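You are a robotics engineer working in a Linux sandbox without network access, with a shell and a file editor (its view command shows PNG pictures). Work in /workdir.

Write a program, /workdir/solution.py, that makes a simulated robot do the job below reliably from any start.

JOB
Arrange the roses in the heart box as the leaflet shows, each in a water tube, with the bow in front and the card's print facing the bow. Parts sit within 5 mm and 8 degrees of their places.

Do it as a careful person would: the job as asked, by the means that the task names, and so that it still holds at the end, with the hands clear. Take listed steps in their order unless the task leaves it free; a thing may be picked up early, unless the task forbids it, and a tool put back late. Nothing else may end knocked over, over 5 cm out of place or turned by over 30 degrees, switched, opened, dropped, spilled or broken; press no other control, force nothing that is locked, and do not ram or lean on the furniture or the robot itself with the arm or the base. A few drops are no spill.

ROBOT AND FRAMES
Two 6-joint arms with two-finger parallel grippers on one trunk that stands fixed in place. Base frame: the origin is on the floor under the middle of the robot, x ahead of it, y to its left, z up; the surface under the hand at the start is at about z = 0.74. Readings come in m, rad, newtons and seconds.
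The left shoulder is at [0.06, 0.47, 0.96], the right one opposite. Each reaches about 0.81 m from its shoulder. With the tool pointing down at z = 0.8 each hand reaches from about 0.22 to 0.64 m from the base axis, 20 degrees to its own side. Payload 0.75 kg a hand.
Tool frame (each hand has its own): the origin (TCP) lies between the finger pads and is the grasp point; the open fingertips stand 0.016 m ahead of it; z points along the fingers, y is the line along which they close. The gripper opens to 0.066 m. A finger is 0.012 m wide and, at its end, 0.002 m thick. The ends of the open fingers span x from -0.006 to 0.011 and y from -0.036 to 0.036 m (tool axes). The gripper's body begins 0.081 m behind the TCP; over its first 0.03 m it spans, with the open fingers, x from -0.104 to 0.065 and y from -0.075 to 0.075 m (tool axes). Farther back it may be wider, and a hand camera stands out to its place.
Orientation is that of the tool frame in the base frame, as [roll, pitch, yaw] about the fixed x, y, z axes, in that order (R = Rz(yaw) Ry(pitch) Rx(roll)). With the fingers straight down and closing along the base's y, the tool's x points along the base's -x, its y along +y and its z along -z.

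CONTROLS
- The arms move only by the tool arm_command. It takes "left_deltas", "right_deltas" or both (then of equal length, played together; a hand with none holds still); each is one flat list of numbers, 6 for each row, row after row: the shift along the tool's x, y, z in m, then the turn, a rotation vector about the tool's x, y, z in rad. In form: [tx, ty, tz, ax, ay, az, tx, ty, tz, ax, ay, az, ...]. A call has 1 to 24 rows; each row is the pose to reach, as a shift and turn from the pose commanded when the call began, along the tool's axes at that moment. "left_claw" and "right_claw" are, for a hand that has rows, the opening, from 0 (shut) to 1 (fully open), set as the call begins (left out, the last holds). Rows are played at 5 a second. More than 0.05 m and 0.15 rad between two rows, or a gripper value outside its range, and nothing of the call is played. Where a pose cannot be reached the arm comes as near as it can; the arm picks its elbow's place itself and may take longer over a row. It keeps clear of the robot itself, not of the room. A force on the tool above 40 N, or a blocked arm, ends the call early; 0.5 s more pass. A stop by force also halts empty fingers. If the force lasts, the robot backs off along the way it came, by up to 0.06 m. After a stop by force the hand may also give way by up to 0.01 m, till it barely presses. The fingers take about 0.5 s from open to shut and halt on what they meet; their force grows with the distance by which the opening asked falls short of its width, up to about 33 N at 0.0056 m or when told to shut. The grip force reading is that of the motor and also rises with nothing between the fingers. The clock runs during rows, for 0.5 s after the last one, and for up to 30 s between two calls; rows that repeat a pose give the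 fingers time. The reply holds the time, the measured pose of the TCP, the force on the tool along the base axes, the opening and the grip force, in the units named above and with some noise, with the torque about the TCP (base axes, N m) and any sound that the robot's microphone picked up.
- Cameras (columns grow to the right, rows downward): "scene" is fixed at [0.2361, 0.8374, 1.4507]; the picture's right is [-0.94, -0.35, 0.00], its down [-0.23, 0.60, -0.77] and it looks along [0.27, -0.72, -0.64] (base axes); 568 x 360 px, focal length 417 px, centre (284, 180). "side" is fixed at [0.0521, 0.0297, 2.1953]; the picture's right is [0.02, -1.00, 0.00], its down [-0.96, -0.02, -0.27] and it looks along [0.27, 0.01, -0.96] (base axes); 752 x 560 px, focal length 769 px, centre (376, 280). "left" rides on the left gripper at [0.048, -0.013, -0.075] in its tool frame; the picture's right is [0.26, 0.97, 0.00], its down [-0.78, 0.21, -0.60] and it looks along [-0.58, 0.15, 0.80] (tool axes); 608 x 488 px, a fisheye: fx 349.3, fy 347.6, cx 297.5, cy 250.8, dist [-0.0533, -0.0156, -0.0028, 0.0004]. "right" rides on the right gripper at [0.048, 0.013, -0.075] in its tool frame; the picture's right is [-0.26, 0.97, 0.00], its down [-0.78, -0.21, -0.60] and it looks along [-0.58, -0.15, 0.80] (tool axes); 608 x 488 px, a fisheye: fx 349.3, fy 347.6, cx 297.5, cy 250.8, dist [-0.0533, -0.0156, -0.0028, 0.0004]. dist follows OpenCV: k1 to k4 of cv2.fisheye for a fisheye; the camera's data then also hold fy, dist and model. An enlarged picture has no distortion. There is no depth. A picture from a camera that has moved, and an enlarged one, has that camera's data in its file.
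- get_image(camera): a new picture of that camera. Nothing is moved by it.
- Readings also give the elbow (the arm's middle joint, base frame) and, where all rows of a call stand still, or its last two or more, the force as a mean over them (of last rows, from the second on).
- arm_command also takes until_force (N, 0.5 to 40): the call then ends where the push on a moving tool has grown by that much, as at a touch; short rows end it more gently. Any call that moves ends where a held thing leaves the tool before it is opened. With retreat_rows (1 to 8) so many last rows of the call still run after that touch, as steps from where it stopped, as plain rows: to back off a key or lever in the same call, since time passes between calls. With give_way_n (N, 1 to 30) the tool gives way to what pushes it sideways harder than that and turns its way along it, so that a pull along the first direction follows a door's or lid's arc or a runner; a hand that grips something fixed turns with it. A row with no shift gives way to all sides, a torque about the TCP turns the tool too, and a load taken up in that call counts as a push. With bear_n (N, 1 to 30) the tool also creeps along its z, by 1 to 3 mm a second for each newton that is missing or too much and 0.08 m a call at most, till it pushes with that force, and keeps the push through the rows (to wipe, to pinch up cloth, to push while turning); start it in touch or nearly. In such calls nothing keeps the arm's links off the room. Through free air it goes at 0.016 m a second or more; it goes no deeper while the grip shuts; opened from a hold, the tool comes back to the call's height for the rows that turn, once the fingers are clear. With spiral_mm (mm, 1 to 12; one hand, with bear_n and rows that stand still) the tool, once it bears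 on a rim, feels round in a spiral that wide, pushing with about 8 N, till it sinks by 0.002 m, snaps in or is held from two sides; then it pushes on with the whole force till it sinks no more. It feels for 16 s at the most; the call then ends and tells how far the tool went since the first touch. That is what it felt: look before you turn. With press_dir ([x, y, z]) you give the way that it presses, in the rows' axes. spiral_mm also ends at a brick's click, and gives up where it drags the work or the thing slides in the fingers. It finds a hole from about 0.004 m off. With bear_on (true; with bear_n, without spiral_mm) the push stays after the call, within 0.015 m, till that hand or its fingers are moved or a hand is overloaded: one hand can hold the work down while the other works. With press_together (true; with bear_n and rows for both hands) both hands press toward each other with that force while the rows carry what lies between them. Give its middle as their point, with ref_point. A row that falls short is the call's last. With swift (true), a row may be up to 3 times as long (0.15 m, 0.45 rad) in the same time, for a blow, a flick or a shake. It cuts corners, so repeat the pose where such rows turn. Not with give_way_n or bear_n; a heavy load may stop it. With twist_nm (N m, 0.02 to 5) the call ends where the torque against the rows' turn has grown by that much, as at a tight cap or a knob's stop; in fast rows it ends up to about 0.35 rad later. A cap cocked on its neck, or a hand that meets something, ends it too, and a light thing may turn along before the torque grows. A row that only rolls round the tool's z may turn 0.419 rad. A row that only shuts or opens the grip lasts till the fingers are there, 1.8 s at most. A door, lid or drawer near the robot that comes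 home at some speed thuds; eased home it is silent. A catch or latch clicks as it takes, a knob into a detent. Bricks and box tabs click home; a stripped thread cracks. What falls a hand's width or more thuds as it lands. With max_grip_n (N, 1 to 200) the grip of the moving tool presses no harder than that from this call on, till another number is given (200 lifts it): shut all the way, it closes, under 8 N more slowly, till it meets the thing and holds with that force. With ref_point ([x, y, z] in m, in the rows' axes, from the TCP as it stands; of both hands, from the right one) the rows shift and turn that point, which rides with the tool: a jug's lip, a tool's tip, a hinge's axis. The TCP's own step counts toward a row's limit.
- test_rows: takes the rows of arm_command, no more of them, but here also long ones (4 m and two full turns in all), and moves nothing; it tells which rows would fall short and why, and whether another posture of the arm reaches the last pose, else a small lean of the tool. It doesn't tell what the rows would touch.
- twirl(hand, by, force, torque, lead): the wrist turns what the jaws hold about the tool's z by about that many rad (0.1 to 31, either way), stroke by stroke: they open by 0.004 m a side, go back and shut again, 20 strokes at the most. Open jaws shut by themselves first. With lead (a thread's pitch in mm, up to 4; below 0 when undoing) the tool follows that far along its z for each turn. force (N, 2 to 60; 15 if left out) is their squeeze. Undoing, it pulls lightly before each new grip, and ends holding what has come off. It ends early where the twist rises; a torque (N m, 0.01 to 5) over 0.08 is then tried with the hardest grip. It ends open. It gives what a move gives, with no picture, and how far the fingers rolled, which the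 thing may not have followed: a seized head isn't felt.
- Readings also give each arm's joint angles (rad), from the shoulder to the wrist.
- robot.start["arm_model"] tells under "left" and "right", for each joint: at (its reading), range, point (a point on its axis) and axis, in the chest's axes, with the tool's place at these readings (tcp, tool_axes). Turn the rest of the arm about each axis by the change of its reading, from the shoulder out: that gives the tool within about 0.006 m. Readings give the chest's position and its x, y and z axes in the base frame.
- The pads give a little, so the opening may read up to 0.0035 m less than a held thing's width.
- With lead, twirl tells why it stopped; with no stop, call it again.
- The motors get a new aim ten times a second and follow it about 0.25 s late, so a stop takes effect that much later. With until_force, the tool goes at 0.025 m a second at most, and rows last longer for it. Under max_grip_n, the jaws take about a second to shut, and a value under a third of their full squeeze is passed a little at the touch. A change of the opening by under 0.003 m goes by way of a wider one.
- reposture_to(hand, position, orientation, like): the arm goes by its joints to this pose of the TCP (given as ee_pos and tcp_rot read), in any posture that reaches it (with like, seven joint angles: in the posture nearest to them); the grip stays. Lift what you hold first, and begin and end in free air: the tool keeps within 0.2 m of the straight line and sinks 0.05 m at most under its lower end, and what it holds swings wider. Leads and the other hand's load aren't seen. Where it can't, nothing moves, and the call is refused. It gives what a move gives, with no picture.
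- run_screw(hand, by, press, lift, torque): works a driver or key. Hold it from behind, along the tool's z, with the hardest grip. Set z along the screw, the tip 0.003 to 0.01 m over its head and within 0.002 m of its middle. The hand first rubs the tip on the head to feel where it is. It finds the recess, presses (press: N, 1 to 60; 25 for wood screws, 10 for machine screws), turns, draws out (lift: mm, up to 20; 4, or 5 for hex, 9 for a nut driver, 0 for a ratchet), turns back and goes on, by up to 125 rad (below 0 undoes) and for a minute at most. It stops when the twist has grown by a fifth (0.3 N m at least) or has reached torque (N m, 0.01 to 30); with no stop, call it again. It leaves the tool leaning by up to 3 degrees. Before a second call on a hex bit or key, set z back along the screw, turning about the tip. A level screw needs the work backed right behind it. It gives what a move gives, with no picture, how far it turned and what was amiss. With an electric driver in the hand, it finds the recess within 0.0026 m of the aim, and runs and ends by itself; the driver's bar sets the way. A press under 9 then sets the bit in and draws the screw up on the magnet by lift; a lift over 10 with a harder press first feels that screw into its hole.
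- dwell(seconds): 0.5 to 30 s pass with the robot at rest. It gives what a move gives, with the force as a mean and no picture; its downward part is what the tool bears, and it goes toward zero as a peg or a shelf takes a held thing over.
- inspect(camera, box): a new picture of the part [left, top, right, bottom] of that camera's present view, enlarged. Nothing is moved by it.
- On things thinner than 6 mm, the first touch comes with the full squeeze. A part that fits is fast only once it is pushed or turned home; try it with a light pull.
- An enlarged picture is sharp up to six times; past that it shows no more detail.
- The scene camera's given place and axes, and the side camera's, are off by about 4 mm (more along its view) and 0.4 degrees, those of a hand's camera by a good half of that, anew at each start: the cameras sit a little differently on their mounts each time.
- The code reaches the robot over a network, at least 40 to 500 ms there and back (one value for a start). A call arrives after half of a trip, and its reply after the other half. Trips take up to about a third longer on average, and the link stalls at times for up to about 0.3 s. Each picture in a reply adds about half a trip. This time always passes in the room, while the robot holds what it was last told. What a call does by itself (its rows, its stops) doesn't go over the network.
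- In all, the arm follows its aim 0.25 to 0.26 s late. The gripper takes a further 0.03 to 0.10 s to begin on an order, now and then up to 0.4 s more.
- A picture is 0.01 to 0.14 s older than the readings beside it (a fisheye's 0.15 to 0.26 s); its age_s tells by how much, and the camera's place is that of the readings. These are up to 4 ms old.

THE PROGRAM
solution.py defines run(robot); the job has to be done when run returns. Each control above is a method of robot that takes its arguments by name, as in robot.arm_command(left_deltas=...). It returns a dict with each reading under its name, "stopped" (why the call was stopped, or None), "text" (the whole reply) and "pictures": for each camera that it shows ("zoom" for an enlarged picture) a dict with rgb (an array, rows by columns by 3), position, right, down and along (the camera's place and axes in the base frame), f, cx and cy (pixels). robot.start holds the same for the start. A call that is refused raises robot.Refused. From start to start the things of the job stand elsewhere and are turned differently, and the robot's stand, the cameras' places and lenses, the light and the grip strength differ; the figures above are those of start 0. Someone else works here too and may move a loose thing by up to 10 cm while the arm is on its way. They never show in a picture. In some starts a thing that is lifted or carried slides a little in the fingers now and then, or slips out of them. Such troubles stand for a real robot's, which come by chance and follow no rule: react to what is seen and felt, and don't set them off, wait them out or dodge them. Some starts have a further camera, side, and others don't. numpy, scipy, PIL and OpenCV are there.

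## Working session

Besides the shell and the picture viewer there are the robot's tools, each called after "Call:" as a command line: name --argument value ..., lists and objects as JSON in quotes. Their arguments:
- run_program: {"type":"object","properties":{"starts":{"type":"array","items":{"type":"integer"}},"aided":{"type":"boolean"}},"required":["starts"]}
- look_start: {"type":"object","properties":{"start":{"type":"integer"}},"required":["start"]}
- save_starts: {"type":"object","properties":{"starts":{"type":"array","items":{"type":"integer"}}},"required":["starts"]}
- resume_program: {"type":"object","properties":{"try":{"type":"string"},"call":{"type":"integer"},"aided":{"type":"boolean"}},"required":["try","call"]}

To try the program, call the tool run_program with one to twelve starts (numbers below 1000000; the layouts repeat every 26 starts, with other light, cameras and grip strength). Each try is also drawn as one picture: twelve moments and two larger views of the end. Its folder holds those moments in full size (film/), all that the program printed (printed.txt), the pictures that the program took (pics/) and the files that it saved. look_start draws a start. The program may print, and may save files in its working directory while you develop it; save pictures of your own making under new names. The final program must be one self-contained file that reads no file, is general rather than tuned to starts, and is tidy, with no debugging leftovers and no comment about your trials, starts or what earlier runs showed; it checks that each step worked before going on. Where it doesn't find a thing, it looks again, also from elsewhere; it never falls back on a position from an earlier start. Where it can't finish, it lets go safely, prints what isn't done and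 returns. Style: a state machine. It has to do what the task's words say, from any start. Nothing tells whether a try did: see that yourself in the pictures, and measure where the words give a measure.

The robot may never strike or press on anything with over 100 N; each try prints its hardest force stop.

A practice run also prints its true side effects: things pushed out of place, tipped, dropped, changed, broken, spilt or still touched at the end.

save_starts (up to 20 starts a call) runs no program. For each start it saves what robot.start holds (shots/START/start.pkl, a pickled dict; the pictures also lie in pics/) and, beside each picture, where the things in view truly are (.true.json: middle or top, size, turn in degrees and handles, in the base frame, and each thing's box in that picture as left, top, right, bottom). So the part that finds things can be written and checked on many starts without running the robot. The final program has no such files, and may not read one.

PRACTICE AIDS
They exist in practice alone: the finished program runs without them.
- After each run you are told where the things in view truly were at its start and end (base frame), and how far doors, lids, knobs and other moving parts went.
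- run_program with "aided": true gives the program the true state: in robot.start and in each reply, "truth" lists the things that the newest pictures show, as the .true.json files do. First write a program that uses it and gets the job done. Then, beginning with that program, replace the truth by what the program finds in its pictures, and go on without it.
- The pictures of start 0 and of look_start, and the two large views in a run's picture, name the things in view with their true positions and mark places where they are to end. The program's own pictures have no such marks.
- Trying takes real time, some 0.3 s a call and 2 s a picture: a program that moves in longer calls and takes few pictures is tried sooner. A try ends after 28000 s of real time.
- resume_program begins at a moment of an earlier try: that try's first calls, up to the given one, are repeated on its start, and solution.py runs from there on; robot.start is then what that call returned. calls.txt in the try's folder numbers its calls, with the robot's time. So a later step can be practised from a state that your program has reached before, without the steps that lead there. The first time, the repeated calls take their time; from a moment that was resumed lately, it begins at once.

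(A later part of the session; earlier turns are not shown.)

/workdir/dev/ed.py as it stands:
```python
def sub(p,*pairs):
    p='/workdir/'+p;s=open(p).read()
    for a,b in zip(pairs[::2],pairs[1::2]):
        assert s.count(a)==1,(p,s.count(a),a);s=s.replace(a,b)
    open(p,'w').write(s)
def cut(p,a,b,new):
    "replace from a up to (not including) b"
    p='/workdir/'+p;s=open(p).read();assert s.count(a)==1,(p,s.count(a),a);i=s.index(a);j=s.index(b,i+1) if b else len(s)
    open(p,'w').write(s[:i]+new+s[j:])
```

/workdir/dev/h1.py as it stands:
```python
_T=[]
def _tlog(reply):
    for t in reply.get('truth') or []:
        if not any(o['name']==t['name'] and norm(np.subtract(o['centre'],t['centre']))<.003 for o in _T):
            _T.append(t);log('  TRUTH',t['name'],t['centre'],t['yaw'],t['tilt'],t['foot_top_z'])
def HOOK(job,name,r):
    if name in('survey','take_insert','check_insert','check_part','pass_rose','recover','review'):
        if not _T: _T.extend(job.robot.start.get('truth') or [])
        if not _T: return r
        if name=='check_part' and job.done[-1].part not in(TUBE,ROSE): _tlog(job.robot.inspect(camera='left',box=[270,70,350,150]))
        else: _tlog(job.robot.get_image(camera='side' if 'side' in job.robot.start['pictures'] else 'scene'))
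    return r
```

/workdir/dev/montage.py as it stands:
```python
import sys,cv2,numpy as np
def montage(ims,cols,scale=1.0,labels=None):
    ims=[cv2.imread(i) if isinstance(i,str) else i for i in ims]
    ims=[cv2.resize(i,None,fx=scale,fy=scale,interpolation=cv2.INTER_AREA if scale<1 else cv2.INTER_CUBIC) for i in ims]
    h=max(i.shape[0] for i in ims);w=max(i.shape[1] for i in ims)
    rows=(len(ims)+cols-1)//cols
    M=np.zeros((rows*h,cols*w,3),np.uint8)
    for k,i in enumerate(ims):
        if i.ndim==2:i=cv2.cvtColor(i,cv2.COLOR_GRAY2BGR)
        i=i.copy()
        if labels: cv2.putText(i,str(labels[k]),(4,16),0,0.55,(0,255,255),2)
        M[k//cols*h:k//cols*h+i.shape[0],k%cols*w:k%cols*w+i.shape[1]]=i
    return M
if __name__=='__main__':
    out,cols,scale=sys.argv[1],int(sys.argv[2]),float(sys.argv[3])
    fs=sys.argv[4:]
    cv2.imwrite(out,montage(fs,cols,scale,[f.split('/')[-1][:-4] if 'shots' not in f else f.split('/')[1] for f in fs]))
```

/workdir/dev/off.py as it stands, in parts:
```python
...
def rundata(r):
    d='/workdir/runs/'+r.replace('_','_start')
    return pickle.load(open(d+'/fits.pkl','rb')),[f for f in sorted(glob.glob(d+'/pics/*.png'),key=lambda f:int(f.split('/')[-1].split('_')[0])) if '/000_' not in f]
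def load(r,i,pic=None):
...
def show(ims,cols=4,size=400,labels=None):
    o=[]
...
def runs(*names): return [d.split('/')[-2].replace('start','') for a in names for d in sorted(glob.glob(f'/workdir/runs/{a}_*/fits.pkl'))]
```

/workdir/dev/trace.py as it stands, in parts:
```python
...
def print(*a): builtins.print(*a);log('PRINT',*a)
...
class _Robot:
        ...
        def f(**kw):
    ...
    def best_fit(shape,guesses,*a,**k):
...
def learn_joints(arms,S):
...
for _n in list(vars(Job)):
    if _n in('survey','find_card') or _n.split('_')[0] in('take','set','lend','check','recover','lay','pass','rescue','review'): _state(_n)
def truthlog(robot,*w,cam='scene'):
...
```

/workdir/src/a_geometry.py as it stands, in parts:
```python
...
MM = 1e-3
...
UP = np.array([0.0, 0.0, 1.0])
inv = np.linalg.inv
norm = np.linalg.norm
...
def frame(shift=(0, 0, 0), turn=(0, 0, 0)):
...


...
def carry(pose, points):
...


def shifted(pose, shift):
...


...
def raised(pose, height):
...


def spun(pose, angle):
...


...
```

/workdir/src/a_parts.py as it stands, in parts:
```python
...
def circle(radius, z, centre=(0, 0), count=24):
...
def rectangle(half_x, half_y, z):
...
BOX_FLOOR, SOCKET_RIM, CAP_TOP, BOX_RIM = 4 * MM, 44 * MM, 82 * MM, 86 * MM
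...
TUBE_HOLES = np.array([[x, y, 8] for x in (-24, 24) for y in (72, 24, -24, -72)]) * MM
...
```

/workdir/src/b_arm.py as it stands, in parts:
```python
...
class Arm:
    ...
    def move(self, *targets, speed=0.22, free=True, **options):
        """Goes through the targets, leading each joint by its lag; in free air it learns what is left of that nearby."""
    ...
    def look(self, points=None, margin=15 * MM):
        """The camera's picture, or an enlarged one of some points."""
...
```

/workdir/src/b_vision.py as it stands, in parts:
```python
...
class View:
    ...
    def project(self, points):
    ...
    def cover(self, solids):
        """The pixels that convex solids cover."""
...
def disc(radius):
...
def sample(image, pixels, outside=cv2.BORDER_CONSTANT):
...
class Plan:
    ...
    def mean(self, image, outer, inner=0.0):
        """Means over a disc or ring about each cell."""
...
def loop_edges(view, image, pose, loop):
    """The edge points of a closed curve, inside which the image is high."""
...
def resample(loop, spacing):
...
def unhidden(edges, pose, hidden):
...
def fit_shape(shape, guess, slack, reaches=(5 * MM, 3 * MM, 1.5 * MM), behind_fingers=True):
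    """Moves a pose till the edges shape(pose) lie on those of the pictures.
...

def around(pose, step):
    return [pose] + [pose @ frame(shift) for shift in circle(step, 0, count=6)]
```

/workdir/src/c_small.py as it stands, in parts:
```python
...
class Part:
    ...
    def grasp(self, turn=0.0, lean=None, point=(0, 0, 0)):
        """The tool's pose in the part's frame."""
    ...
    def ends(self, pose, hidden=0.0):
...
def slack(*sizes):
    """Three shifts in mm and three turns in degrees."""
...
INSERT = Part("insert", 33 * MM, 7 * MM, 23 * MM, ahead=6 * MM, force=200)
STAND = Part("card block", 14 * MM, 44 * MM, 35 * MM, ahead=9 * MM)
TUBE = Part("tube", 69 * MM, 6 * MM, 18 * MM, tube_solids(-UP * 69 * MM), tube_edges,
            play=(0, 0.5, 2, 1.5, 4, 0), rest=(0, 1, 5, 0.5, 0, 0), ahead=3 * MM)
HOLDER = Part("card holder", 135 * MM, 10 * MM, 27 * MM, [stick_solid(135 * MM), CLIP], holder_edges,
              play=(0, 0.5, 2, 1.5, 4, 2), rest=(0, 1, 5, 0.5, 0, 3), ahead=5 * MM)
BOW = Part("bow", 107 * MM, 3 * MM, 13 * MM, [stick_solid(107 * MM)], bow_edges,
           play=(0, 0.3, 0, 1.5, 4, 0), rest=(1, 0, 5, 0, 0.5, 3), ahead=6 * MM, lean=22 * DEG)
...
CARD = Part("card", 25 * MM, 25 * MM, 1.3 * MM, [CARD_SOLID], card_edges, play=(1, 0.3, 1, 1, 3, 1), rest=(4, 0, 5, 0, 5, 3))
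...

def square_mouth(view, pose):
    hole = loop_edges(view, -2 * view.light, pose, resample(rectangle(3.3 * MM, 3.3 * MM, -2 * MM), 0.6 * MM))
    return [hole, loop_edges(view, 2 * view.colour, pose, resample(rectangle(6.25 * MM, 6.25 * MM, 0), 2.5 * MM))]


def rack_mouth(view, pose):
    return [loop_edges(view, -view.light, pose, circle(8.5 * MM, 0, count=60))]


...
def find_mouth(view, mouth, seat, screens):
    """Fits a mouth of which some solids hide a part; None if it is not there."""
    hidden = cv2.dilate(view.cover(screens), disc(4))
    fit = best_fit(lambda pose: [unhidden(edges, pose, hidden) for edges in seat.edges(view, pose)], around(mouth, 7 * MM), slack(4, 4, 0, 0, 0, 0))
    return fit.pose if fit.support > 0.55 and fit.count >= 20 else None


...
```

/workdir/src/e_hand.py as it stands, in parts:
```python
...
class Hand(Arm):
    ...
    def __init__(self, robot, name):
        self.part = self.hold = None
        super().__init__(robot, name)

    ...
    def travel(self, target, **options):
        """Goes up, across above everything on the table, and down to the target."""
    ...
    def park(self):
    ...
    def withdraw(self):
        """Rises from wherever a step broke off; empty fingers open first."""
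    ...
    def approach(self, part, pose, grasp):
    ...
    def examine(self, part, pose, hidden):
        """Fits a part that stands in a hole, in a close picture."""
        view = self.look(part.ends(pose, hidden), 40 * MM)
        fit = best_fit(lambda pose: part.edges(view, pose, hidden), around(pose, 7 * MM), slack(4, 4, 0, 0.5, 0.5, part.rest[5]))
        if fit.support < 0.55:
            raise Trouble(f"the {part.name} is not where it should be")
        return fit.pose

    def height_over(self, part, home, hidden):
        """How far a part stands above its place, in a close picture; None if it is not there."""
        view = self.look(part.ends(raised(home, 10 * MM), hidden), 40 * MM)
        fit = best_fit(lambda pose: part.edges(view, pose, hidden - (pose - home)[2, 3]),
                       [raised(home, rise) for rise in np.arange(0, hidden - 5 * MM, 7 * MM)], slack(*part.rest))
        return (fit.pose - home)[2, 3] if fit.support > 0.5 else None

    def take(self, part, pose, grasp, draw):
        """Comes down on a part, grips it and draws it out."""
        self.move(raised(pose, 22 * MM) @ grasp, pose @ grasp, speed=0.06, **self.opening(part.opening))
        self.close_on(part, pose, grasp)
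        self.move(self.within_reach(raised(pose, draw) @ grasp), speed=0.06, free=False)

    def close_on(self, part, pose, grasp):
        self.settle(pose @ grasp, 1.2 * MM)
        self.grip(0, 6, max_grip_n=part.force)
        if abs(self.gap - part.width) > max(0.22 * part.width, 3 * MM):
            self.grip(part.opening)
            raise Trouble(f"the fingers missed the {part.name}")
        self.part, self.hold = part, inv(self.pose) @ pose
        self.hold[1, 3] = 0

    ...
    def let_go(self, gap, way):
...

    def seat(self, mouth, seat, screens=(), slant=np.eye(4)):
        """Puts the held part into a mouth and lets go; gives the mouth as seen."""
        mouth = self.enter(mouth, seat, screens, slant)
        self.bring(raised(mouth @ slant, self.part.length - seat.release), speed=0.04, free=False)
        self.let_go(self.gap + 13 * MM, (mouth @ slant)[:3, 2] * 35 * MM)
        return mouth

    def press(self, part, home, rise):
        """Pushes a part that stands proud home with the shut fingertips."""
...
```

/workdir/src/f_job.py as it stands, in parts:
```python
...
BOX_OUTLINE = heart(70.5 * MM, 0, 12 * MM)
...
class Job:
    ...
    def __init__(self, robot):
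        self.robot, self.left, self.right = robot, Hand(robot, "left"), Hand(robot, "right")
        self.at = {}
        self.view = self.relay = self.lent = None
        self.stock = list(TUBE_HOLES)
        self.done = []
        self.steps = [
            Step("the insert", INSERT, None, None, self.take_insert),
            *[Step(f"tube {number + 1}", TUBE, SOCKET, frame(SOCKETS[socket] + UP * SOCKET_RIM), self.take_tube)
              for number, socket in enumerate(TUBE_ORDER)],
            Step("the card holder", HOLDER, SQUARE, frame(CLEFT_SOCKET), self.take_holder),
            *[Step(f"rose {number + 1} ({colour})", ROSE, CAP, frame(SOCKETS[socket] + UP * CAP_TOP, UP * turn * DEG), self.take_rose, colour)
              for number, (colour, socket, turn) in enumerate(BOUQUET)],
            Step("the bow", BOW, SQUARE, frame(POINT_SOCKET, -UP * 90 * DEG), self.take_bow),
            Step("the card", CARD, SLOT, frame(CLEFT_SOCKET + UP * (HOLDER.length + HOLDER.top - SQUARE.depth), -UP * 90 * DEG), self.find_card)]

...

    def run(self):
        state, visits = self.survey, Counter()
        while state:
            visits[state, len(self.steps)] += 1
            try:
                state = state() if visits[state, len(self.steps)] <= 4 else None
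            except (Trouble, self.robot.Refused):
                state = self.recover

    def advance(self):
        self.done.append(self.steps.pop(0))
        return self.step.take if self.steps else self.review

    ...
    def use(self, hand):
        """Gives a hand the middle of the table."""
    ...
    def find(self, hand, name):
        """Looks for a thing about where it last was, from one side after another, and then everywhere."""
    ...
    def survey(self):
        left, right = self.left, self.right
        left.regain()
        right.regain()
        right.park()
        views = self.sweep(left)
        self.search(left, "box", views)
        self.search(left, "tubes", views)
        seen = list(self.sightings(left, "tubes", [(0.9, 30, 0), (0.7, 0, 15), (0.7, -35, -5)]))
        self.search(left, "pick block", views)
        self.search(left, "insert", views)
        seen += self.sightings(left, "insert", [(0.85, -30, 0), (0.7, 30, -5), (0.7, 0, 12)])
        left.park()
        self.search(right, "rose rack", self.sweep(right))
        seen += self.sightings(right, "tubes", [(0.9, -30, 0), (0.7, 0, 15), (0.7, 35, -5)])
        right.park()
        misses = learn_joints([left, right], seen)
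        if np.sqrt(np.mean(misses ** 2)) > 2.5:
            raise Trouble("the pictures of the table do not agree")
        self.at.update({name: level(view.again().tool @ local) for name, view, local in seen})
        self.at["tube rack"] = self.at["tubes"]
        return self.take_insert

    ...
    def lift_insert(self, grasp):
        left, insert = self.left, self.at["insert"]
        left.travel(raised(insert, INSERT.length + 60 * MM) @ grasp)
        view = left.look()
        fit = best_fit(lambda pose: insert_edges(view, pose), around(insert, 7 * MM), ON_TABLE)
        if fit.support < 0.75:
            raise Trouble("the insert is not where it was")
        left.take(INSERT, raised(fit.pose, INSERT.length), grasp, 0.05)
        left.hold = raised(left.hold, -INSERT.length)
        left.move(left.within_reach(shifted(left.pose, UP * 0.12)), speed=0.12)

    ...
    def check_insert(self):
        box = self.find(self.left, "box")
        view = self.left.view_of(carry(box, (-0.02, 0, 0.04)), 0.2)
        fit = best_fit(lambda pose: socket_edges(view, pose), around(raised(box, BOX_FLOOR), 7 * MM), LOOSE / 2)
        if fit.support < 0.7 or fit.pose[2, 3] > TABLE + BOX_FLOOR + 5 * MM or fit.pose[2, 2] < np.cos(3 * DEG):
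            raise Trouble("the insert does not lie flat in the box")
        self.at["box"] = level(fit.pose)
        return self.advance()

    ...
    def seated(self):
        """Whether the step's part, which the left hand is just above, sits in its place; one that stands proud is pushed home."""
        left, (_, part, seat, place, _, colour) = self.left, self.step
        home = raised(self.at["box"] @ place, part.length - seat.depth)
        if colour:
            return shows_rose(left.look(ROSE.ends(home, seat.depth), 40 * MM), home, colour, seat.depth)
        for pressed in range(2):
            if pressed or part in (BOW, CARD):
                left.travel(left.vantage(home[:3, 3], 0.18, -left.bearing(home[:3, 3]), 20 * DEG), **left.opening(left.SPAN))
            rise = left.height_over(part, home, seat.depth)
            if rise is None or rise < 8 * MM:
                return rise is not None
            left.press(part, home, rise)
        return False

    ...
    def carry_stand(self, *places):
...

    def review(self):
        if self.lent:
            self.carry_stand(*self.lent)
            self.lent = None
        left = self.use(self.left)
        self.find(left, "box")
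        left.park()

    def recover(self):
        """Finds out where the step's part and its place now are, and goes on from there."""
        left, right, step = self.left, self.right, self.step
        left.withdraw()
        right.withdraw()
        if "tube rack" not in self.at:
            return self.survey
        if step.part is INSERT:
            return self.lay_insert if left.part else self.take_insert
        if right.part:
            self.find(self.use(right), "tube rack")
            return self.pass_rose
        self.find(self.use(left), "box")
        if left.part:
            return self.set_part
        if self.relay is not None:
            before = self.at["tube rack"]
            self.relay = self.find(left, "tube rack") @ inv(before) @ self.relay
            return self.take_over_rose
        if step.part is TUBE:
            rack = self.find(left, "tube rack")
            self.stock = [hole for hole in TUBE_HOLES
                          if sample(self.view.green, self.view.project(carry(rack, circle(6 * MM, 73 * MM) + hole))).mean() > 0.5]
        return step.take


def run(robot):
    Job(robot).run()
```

View /workdir/out/a.png

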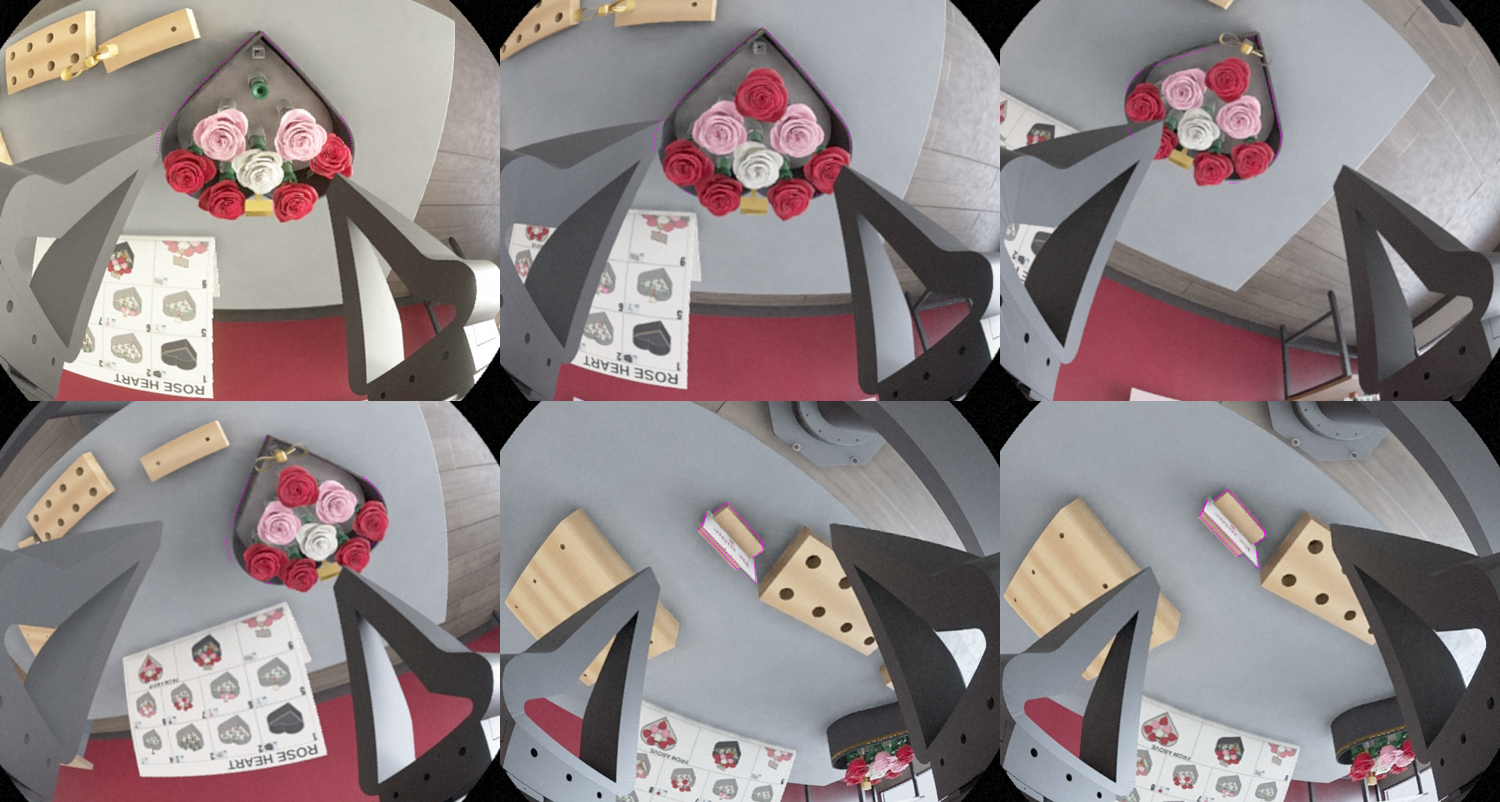

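```bash
cd /workdir; cat > dev/t37.py <<'E'
exec(open('/workdir/dev/off.py').read())
ims=[];L=[]
items=[('017_59',204,208),('017_59',206,208),('017_59',208,208)]
for r in runs('016','017'):
    FS,_=rundata(r)
    for i,F in enumerate(FS):
        if F['who'] in('find_mouth','sight') and abs(F['pose'][2,3]-.794)<.002 and F['arm'][4]>.022: items.append((r,i,i))
pickle.dump(items,open('out/sq.pkl','wb'))
for r,i,j in items[:12]:
    v,F=load(r,i);P=rundata(r)[0][j]['pose'];t=np.arange(-20,20,.15)*MM
    G=carry(P,np.dstack(np.meshgrid(t,t)+(np.zeros((len(t),len(t))),)) if 0 else np.dstack([*np.meshgrid(t,t),np.zeros((len(t),len(t)))]))
    im=sample(v.light,v.project(G));c=im[90:180,90:180];ims.append((im-c.mean())/(6*c.std())+.5);L.append('%s %d %.2f sd%.2f'%(r[4:],i,F['support'],c.std()))
show(ims,6,260,L);print(len(items))
E
python3 dev/t37.py
```

```text
16
```

View /workdir/out/a.png

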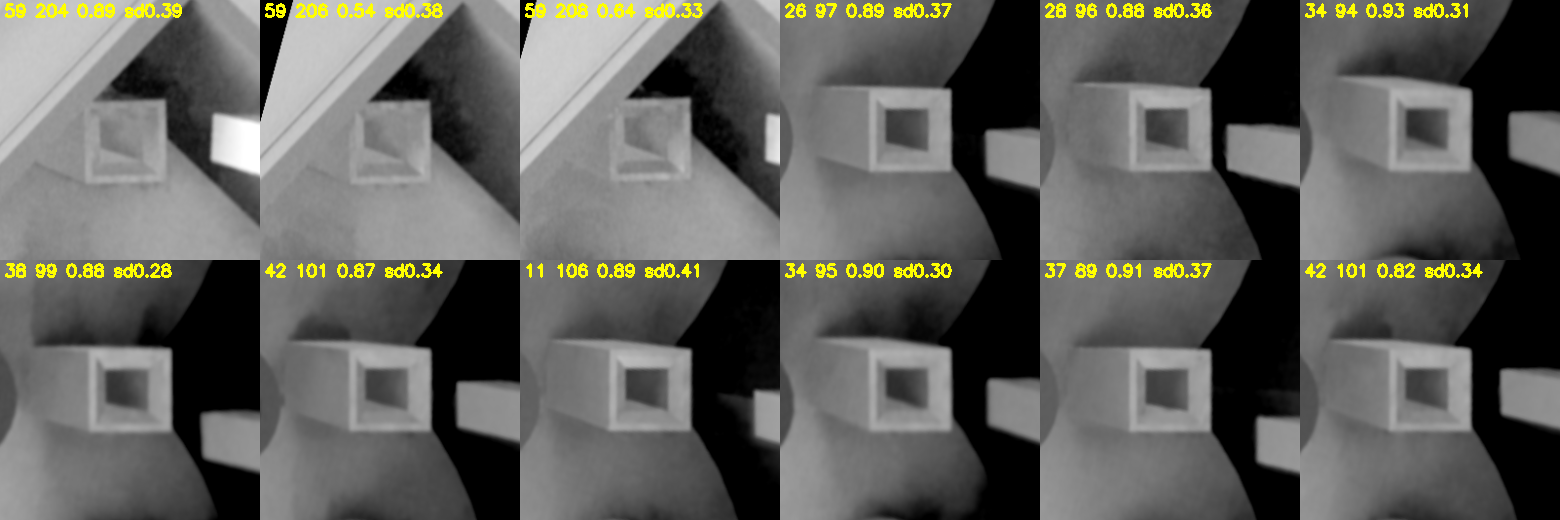

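```bash
cd /workdir; cat > dev/t38.py <<'E'
exec(open('/workdir/dev/off.py').read())
items=pickle.load(open('out/sq.pkl','rb'))
def A(view,pose,k=1):
    return [loop_edges(view,sign*k*view.light,pose,resample(rectangle(h*MM,h*MM,z*MM),s*MM)) for sign,h,z,s in((1,6.2,0,1),(-1,3.3,-2,1))]
def B(view,pose): return A(view,pose,1.5)
for r,i,j in items[:7]:
    v,F=load(r,i);P=rundata(r)[0][j]['pose'];G=rundata(r)[0][i-1];hid=cv2.dilate(v.cover([carry(G['pose'],(BOW if j==208 else HOLDER).body[0])]),disc(4))*(i!=204)
    o=[]
    for S in(A,B):
        fs=[fit_shape(lambda p:[unhidden(e,p,hid) for e in S(v,p)],g,slack(4,4,0,0,0,0)) for g in around(P,.006)+around(P,.012)[1:]+around(spun(P,0),.009)[1:]]
        d=np.array([norm((f.pose-P)[:3,3]) for f in fs]);s=np.array([f.support for f in fs])
        o.append('true %.2f n%d d%.1f conv %d false %.2f'%(s[0],fs[0].count,d[0]*1e3,(d<.002).sum(),s[d>.002].max()))
    print(r,i,*o,sep=' | ')
E
python3 dev/t38.py
```

```text
017_59 | 204 | true 0.77 n75 d1.9 conv 2 false 0.42 | true 0.79 n75 d1.9 conv 2 false 0.40
017_59 | 206 | true 0.67 n75 d1.8 conv 2 false 0.40 | true 0.71 n75 d1.8 conv 2 false 0.43
017_59 | 208 | true 0.71 n75 d1.4 conv 3 false 0.36 | true 0.73 n75 d1.4 conv 2 false 0.45
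016_26 | 97 | true 0.95 n75 d0.0 conv 1 false 0.36 | true 0.95 n75 d0.0 conv 1 false 0.41
016_28 | 96 | true 0.87 n75 d0.0 conv 1 false 0.40 | true 0.87 n75 d0.0 conv 1 false 0.45
016_34 | 94 | true 0.92 n75 d0.0 conv 2 false 0.38 | true 0.92 n75 d0.0 conv 2 false 0.47
016_38 | 99 | true 0.95 n75 d0.1 conv 1 false 0.42 | true 0.95 n75 d0.1 conv 1 false 0.43
```

```bash
cd /workdir; cat > /tmp/e2.py <<'E'
exec(open('/workdir/dev/ed.py').read())
cut('src/c_small.py','def square_mouth','def rack_mouth','''def square_mouth(view, pose):
    return [loop_edges(view, view.light, pose, resample(rectangle(6.2 * MM, 6.2 * MM, 0), MM)),
            loop_edges(view, -view.light, pose, resample(rectangle(3.3 * MM, 3.3 * MM, -2 * MM), MM))]


''')
cut('src/b_vision.py','def around',None,'''def around(pose, step, steps=2):
    """Poses on a grid about a pose, the nearest first."""
    shifts = sorted(product(range(-steps, steps + 1), range(-steps, steps + 1), [0]), key=norm)
    return [pose @ frame(np.multiply(shift, step)) for shift in shifts if norm(shift) <= steps]
''')
sub('src/c_small.py','around(mouth, 7 * MM)','around(mouth, 4 * MM, 3)')
sub('src/e_hand.py','around(pose, 7 * MM)','around(pose, 5 * MM)')
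sub('src/f_job.py','around(insert, 7 * MM)','around(insert, 5 * MM)','around(raised(box, BOX_FLOOR), 7 * MM)','around(raised(box, BOX_FLOOR), 5 * MM)')
E
python3 /tmp/e2.py; python3 dev/resume.py 017_59 608; dev/mk.sh dev/trace.py dev/h1.py dev/_resume.py; sed -n 600,612p runs/017_start59/calls.txt | cut -c1-120
```

```text
600 945.0 s arm_command
601 946.4 s arm_command
602 946.5 s inspect
603 947.8 s arm_command
604 949.4 s arm_command
605 950.9 s arm_command
606 955.5 s arm_command
607 955.6 s inspect
608 955.9 s inspect
609 958.2 s arm_command
610 959.9 s arm_command
611 960.0 s get_image
612 961.8 s arm_command
```

```bash
cd /workdir; cat > /tmp/e3.py <<'E'
exec(open('/workdir/dev/ed.py').read())
sub('src/e_hand.py',
 'self.part = self.hold = None','self.part = self.hold = self.origin = None',
 'self.part, self.hold = part, inv(self.pose) @ pose','self.part, self.hold, self.origin = part, inv(self.pose) @ pose, self.pose',
 '''    def seat(self, mouth''','''    def put_back(self):
        """Lets a held part go where it was taken."""
        self.travel(shifted(self.origin, UP * 50 * MM))
        self.move(shifted(self.origin, UP * 3 * MM), speed=0.03, free=False)
        self.let_go(self.gap + 13 * MM, UP * 50 * MM)

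    def seat(self, mouth''')
cut('src/e_hand.py','    def height_over','    def take(','''    def misfit(self, part, home, hidden):
        """A part's pose in the frame of its place, from a close picture; None if it is not there."""
        view = self.look(np.vstack([carry(home, part.body[-1]), part.ends(raised(home, 10 * MM), hidden)])
                         if part is CARD else part.ends(raised(home, 10 * MM), hidden), 40 * MM)
        fit = best_fit(lambda pose: part.edges(view, pose, hidden - (pose - home)[2, 3]),
                       [raised(home, rise) for rise in np.arange(0, hidden - 5 * MM, 5 * MM)], slack(*part.rest))
        return inv(home) @ fit.pose if fit.support > 0.5 else None

''')
cut('src/f_job.py','    def run(self)','    def advance','''    def run(self):
        state, visits = self.survey, Counter()
        while state:
            visits[state, len(self.steps)] += 1
            try:
                state = state() if visits[state, len(self.steps)] <= 5 else self.give_up()
            except (Trouble, self.robot.Refused) as trouble:
                state, self.trouble = self.recover, trouble

''')
sub('src/f_job.py','self.view = self.relay = self.lent = None','self.view = self.relay = self.lent = self.trouble = None',
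 '''        misses = learn_joints([left, right], seen)
        if np.sqrt(np.mean(misses ** 2)) > 2.5:''','''        counts = Counter((name, view.arm) for name, view, _ in seen)
        if len(counts) < 3 or min(counts.values()) < 2 or np.sqrt(np.mean(learn_joints([left, right], seen) ** 2)) > 2.5:''',
 '''            rise = left.height_over(part, home, seat.depth)
            if rise is None or rise < 8 * MM:
                return rise is not None
            left.press(part, home, rise)''','''            misfit = left.misfit(part, home, seat.depth)
            if misfit is None or misfit[2, 3] < 8 * MM:
                return misfit is not None
            left.press(part, home, misfit[2, 3])''')
cut('src/f_job.py','    def review(self)','def run(robot)','''    def review(self):
        if self.lent:
            self.carry_stand(*self.lent)
            self.lent = None
        left = self.use(self.left)
        self.refind_box(left)
        left.look([carry(self.at["box"], UP * 0.12)], 0.13)
        left.park()

    def refind_box(self, hand):
        """Keeps what the sockets told of the box's pose, unless its rim is seen elsewhere."""
        before = self.at["box"]
        if norm(carry(self.find(hand, "box") - before, BOX_OUTLINE), axis=1).max() < 12 * MM:
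            self.at["box"] = before

    def recover(self):
        """Finds out where the step's part and its place now are, and goes on from there."""
        left, right = self.left, self.right
        left.withdraw()
        right.withdraw()
        if right.part is STAND:
            right.put_back()
        if "tube rack" not in self.at or not self.steps:
            return self.survey if self.steps else self.review
        step = self.step
        if step.part is INSERT:
            return self.lay_insert if left.part else self.take_insert
        if right.part:
            self.find(self.use(right), "tube rack")
            return self.pass_rose
        self.refind_box(self.use(left))
        if left.part:
            return self.set_part
        if self.relay is not None:
            before = self.at["tube rack"]
            self.relay = self.find(left, "tube rack") @ inv(before) @ self.relay
            return self.take_over_rose
        left.approach(step.part, raised(self.at["box"] @ step.place, step.part.length - step.seat.release), step.part.grasp())
        if self.seated():
            return self.advance()
        if step.part is TUBE:
            rack = self.find(left, "tube rack")
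            self.stock = [hole for hole in TUBE_HOLES
                          if sample(self.view.green, self.view.project(carry(rack, circle(6 * MM, 73 * MM) + hole))).mean() > 0.5]
        return step.take

    def give_up(self):
        for hand in (self.left, self.right):
            try:
                hand.withdraw()
                if hand.part:
                    self.use(hand).put_back()
                hand.park()
            except (Trouble, self.robot.Refused) as trouble:
                print(f"The {hand.name} hand is not clear: {trouble}")
        print(f"Stopped, since {self.trouble}. Not done: {', '.join(step.name for step in self.steps) or 'the last look'}.")


''')
E
python3 /tmp/e3.py; sed -i "s/if _n in('survey','find_card')/if _n in('survey','find_card','give_up')/" dev/trace.py; python3 dev/mock.py 0 2 7 2>&1 | tail; dev/mk.sh dev/trace.py dev/h1.py
```

```text
0 t=876 cpu 13 {'take_card': {'lean': 40.11}}
2 t=792 cpu 10 {'take_card': {'lean': 14.898}}
7 t=886 cpu 13 {'lay_insert': {'lq4lo': 0.033}, 'take_card': {'lean': 29.796}}
```

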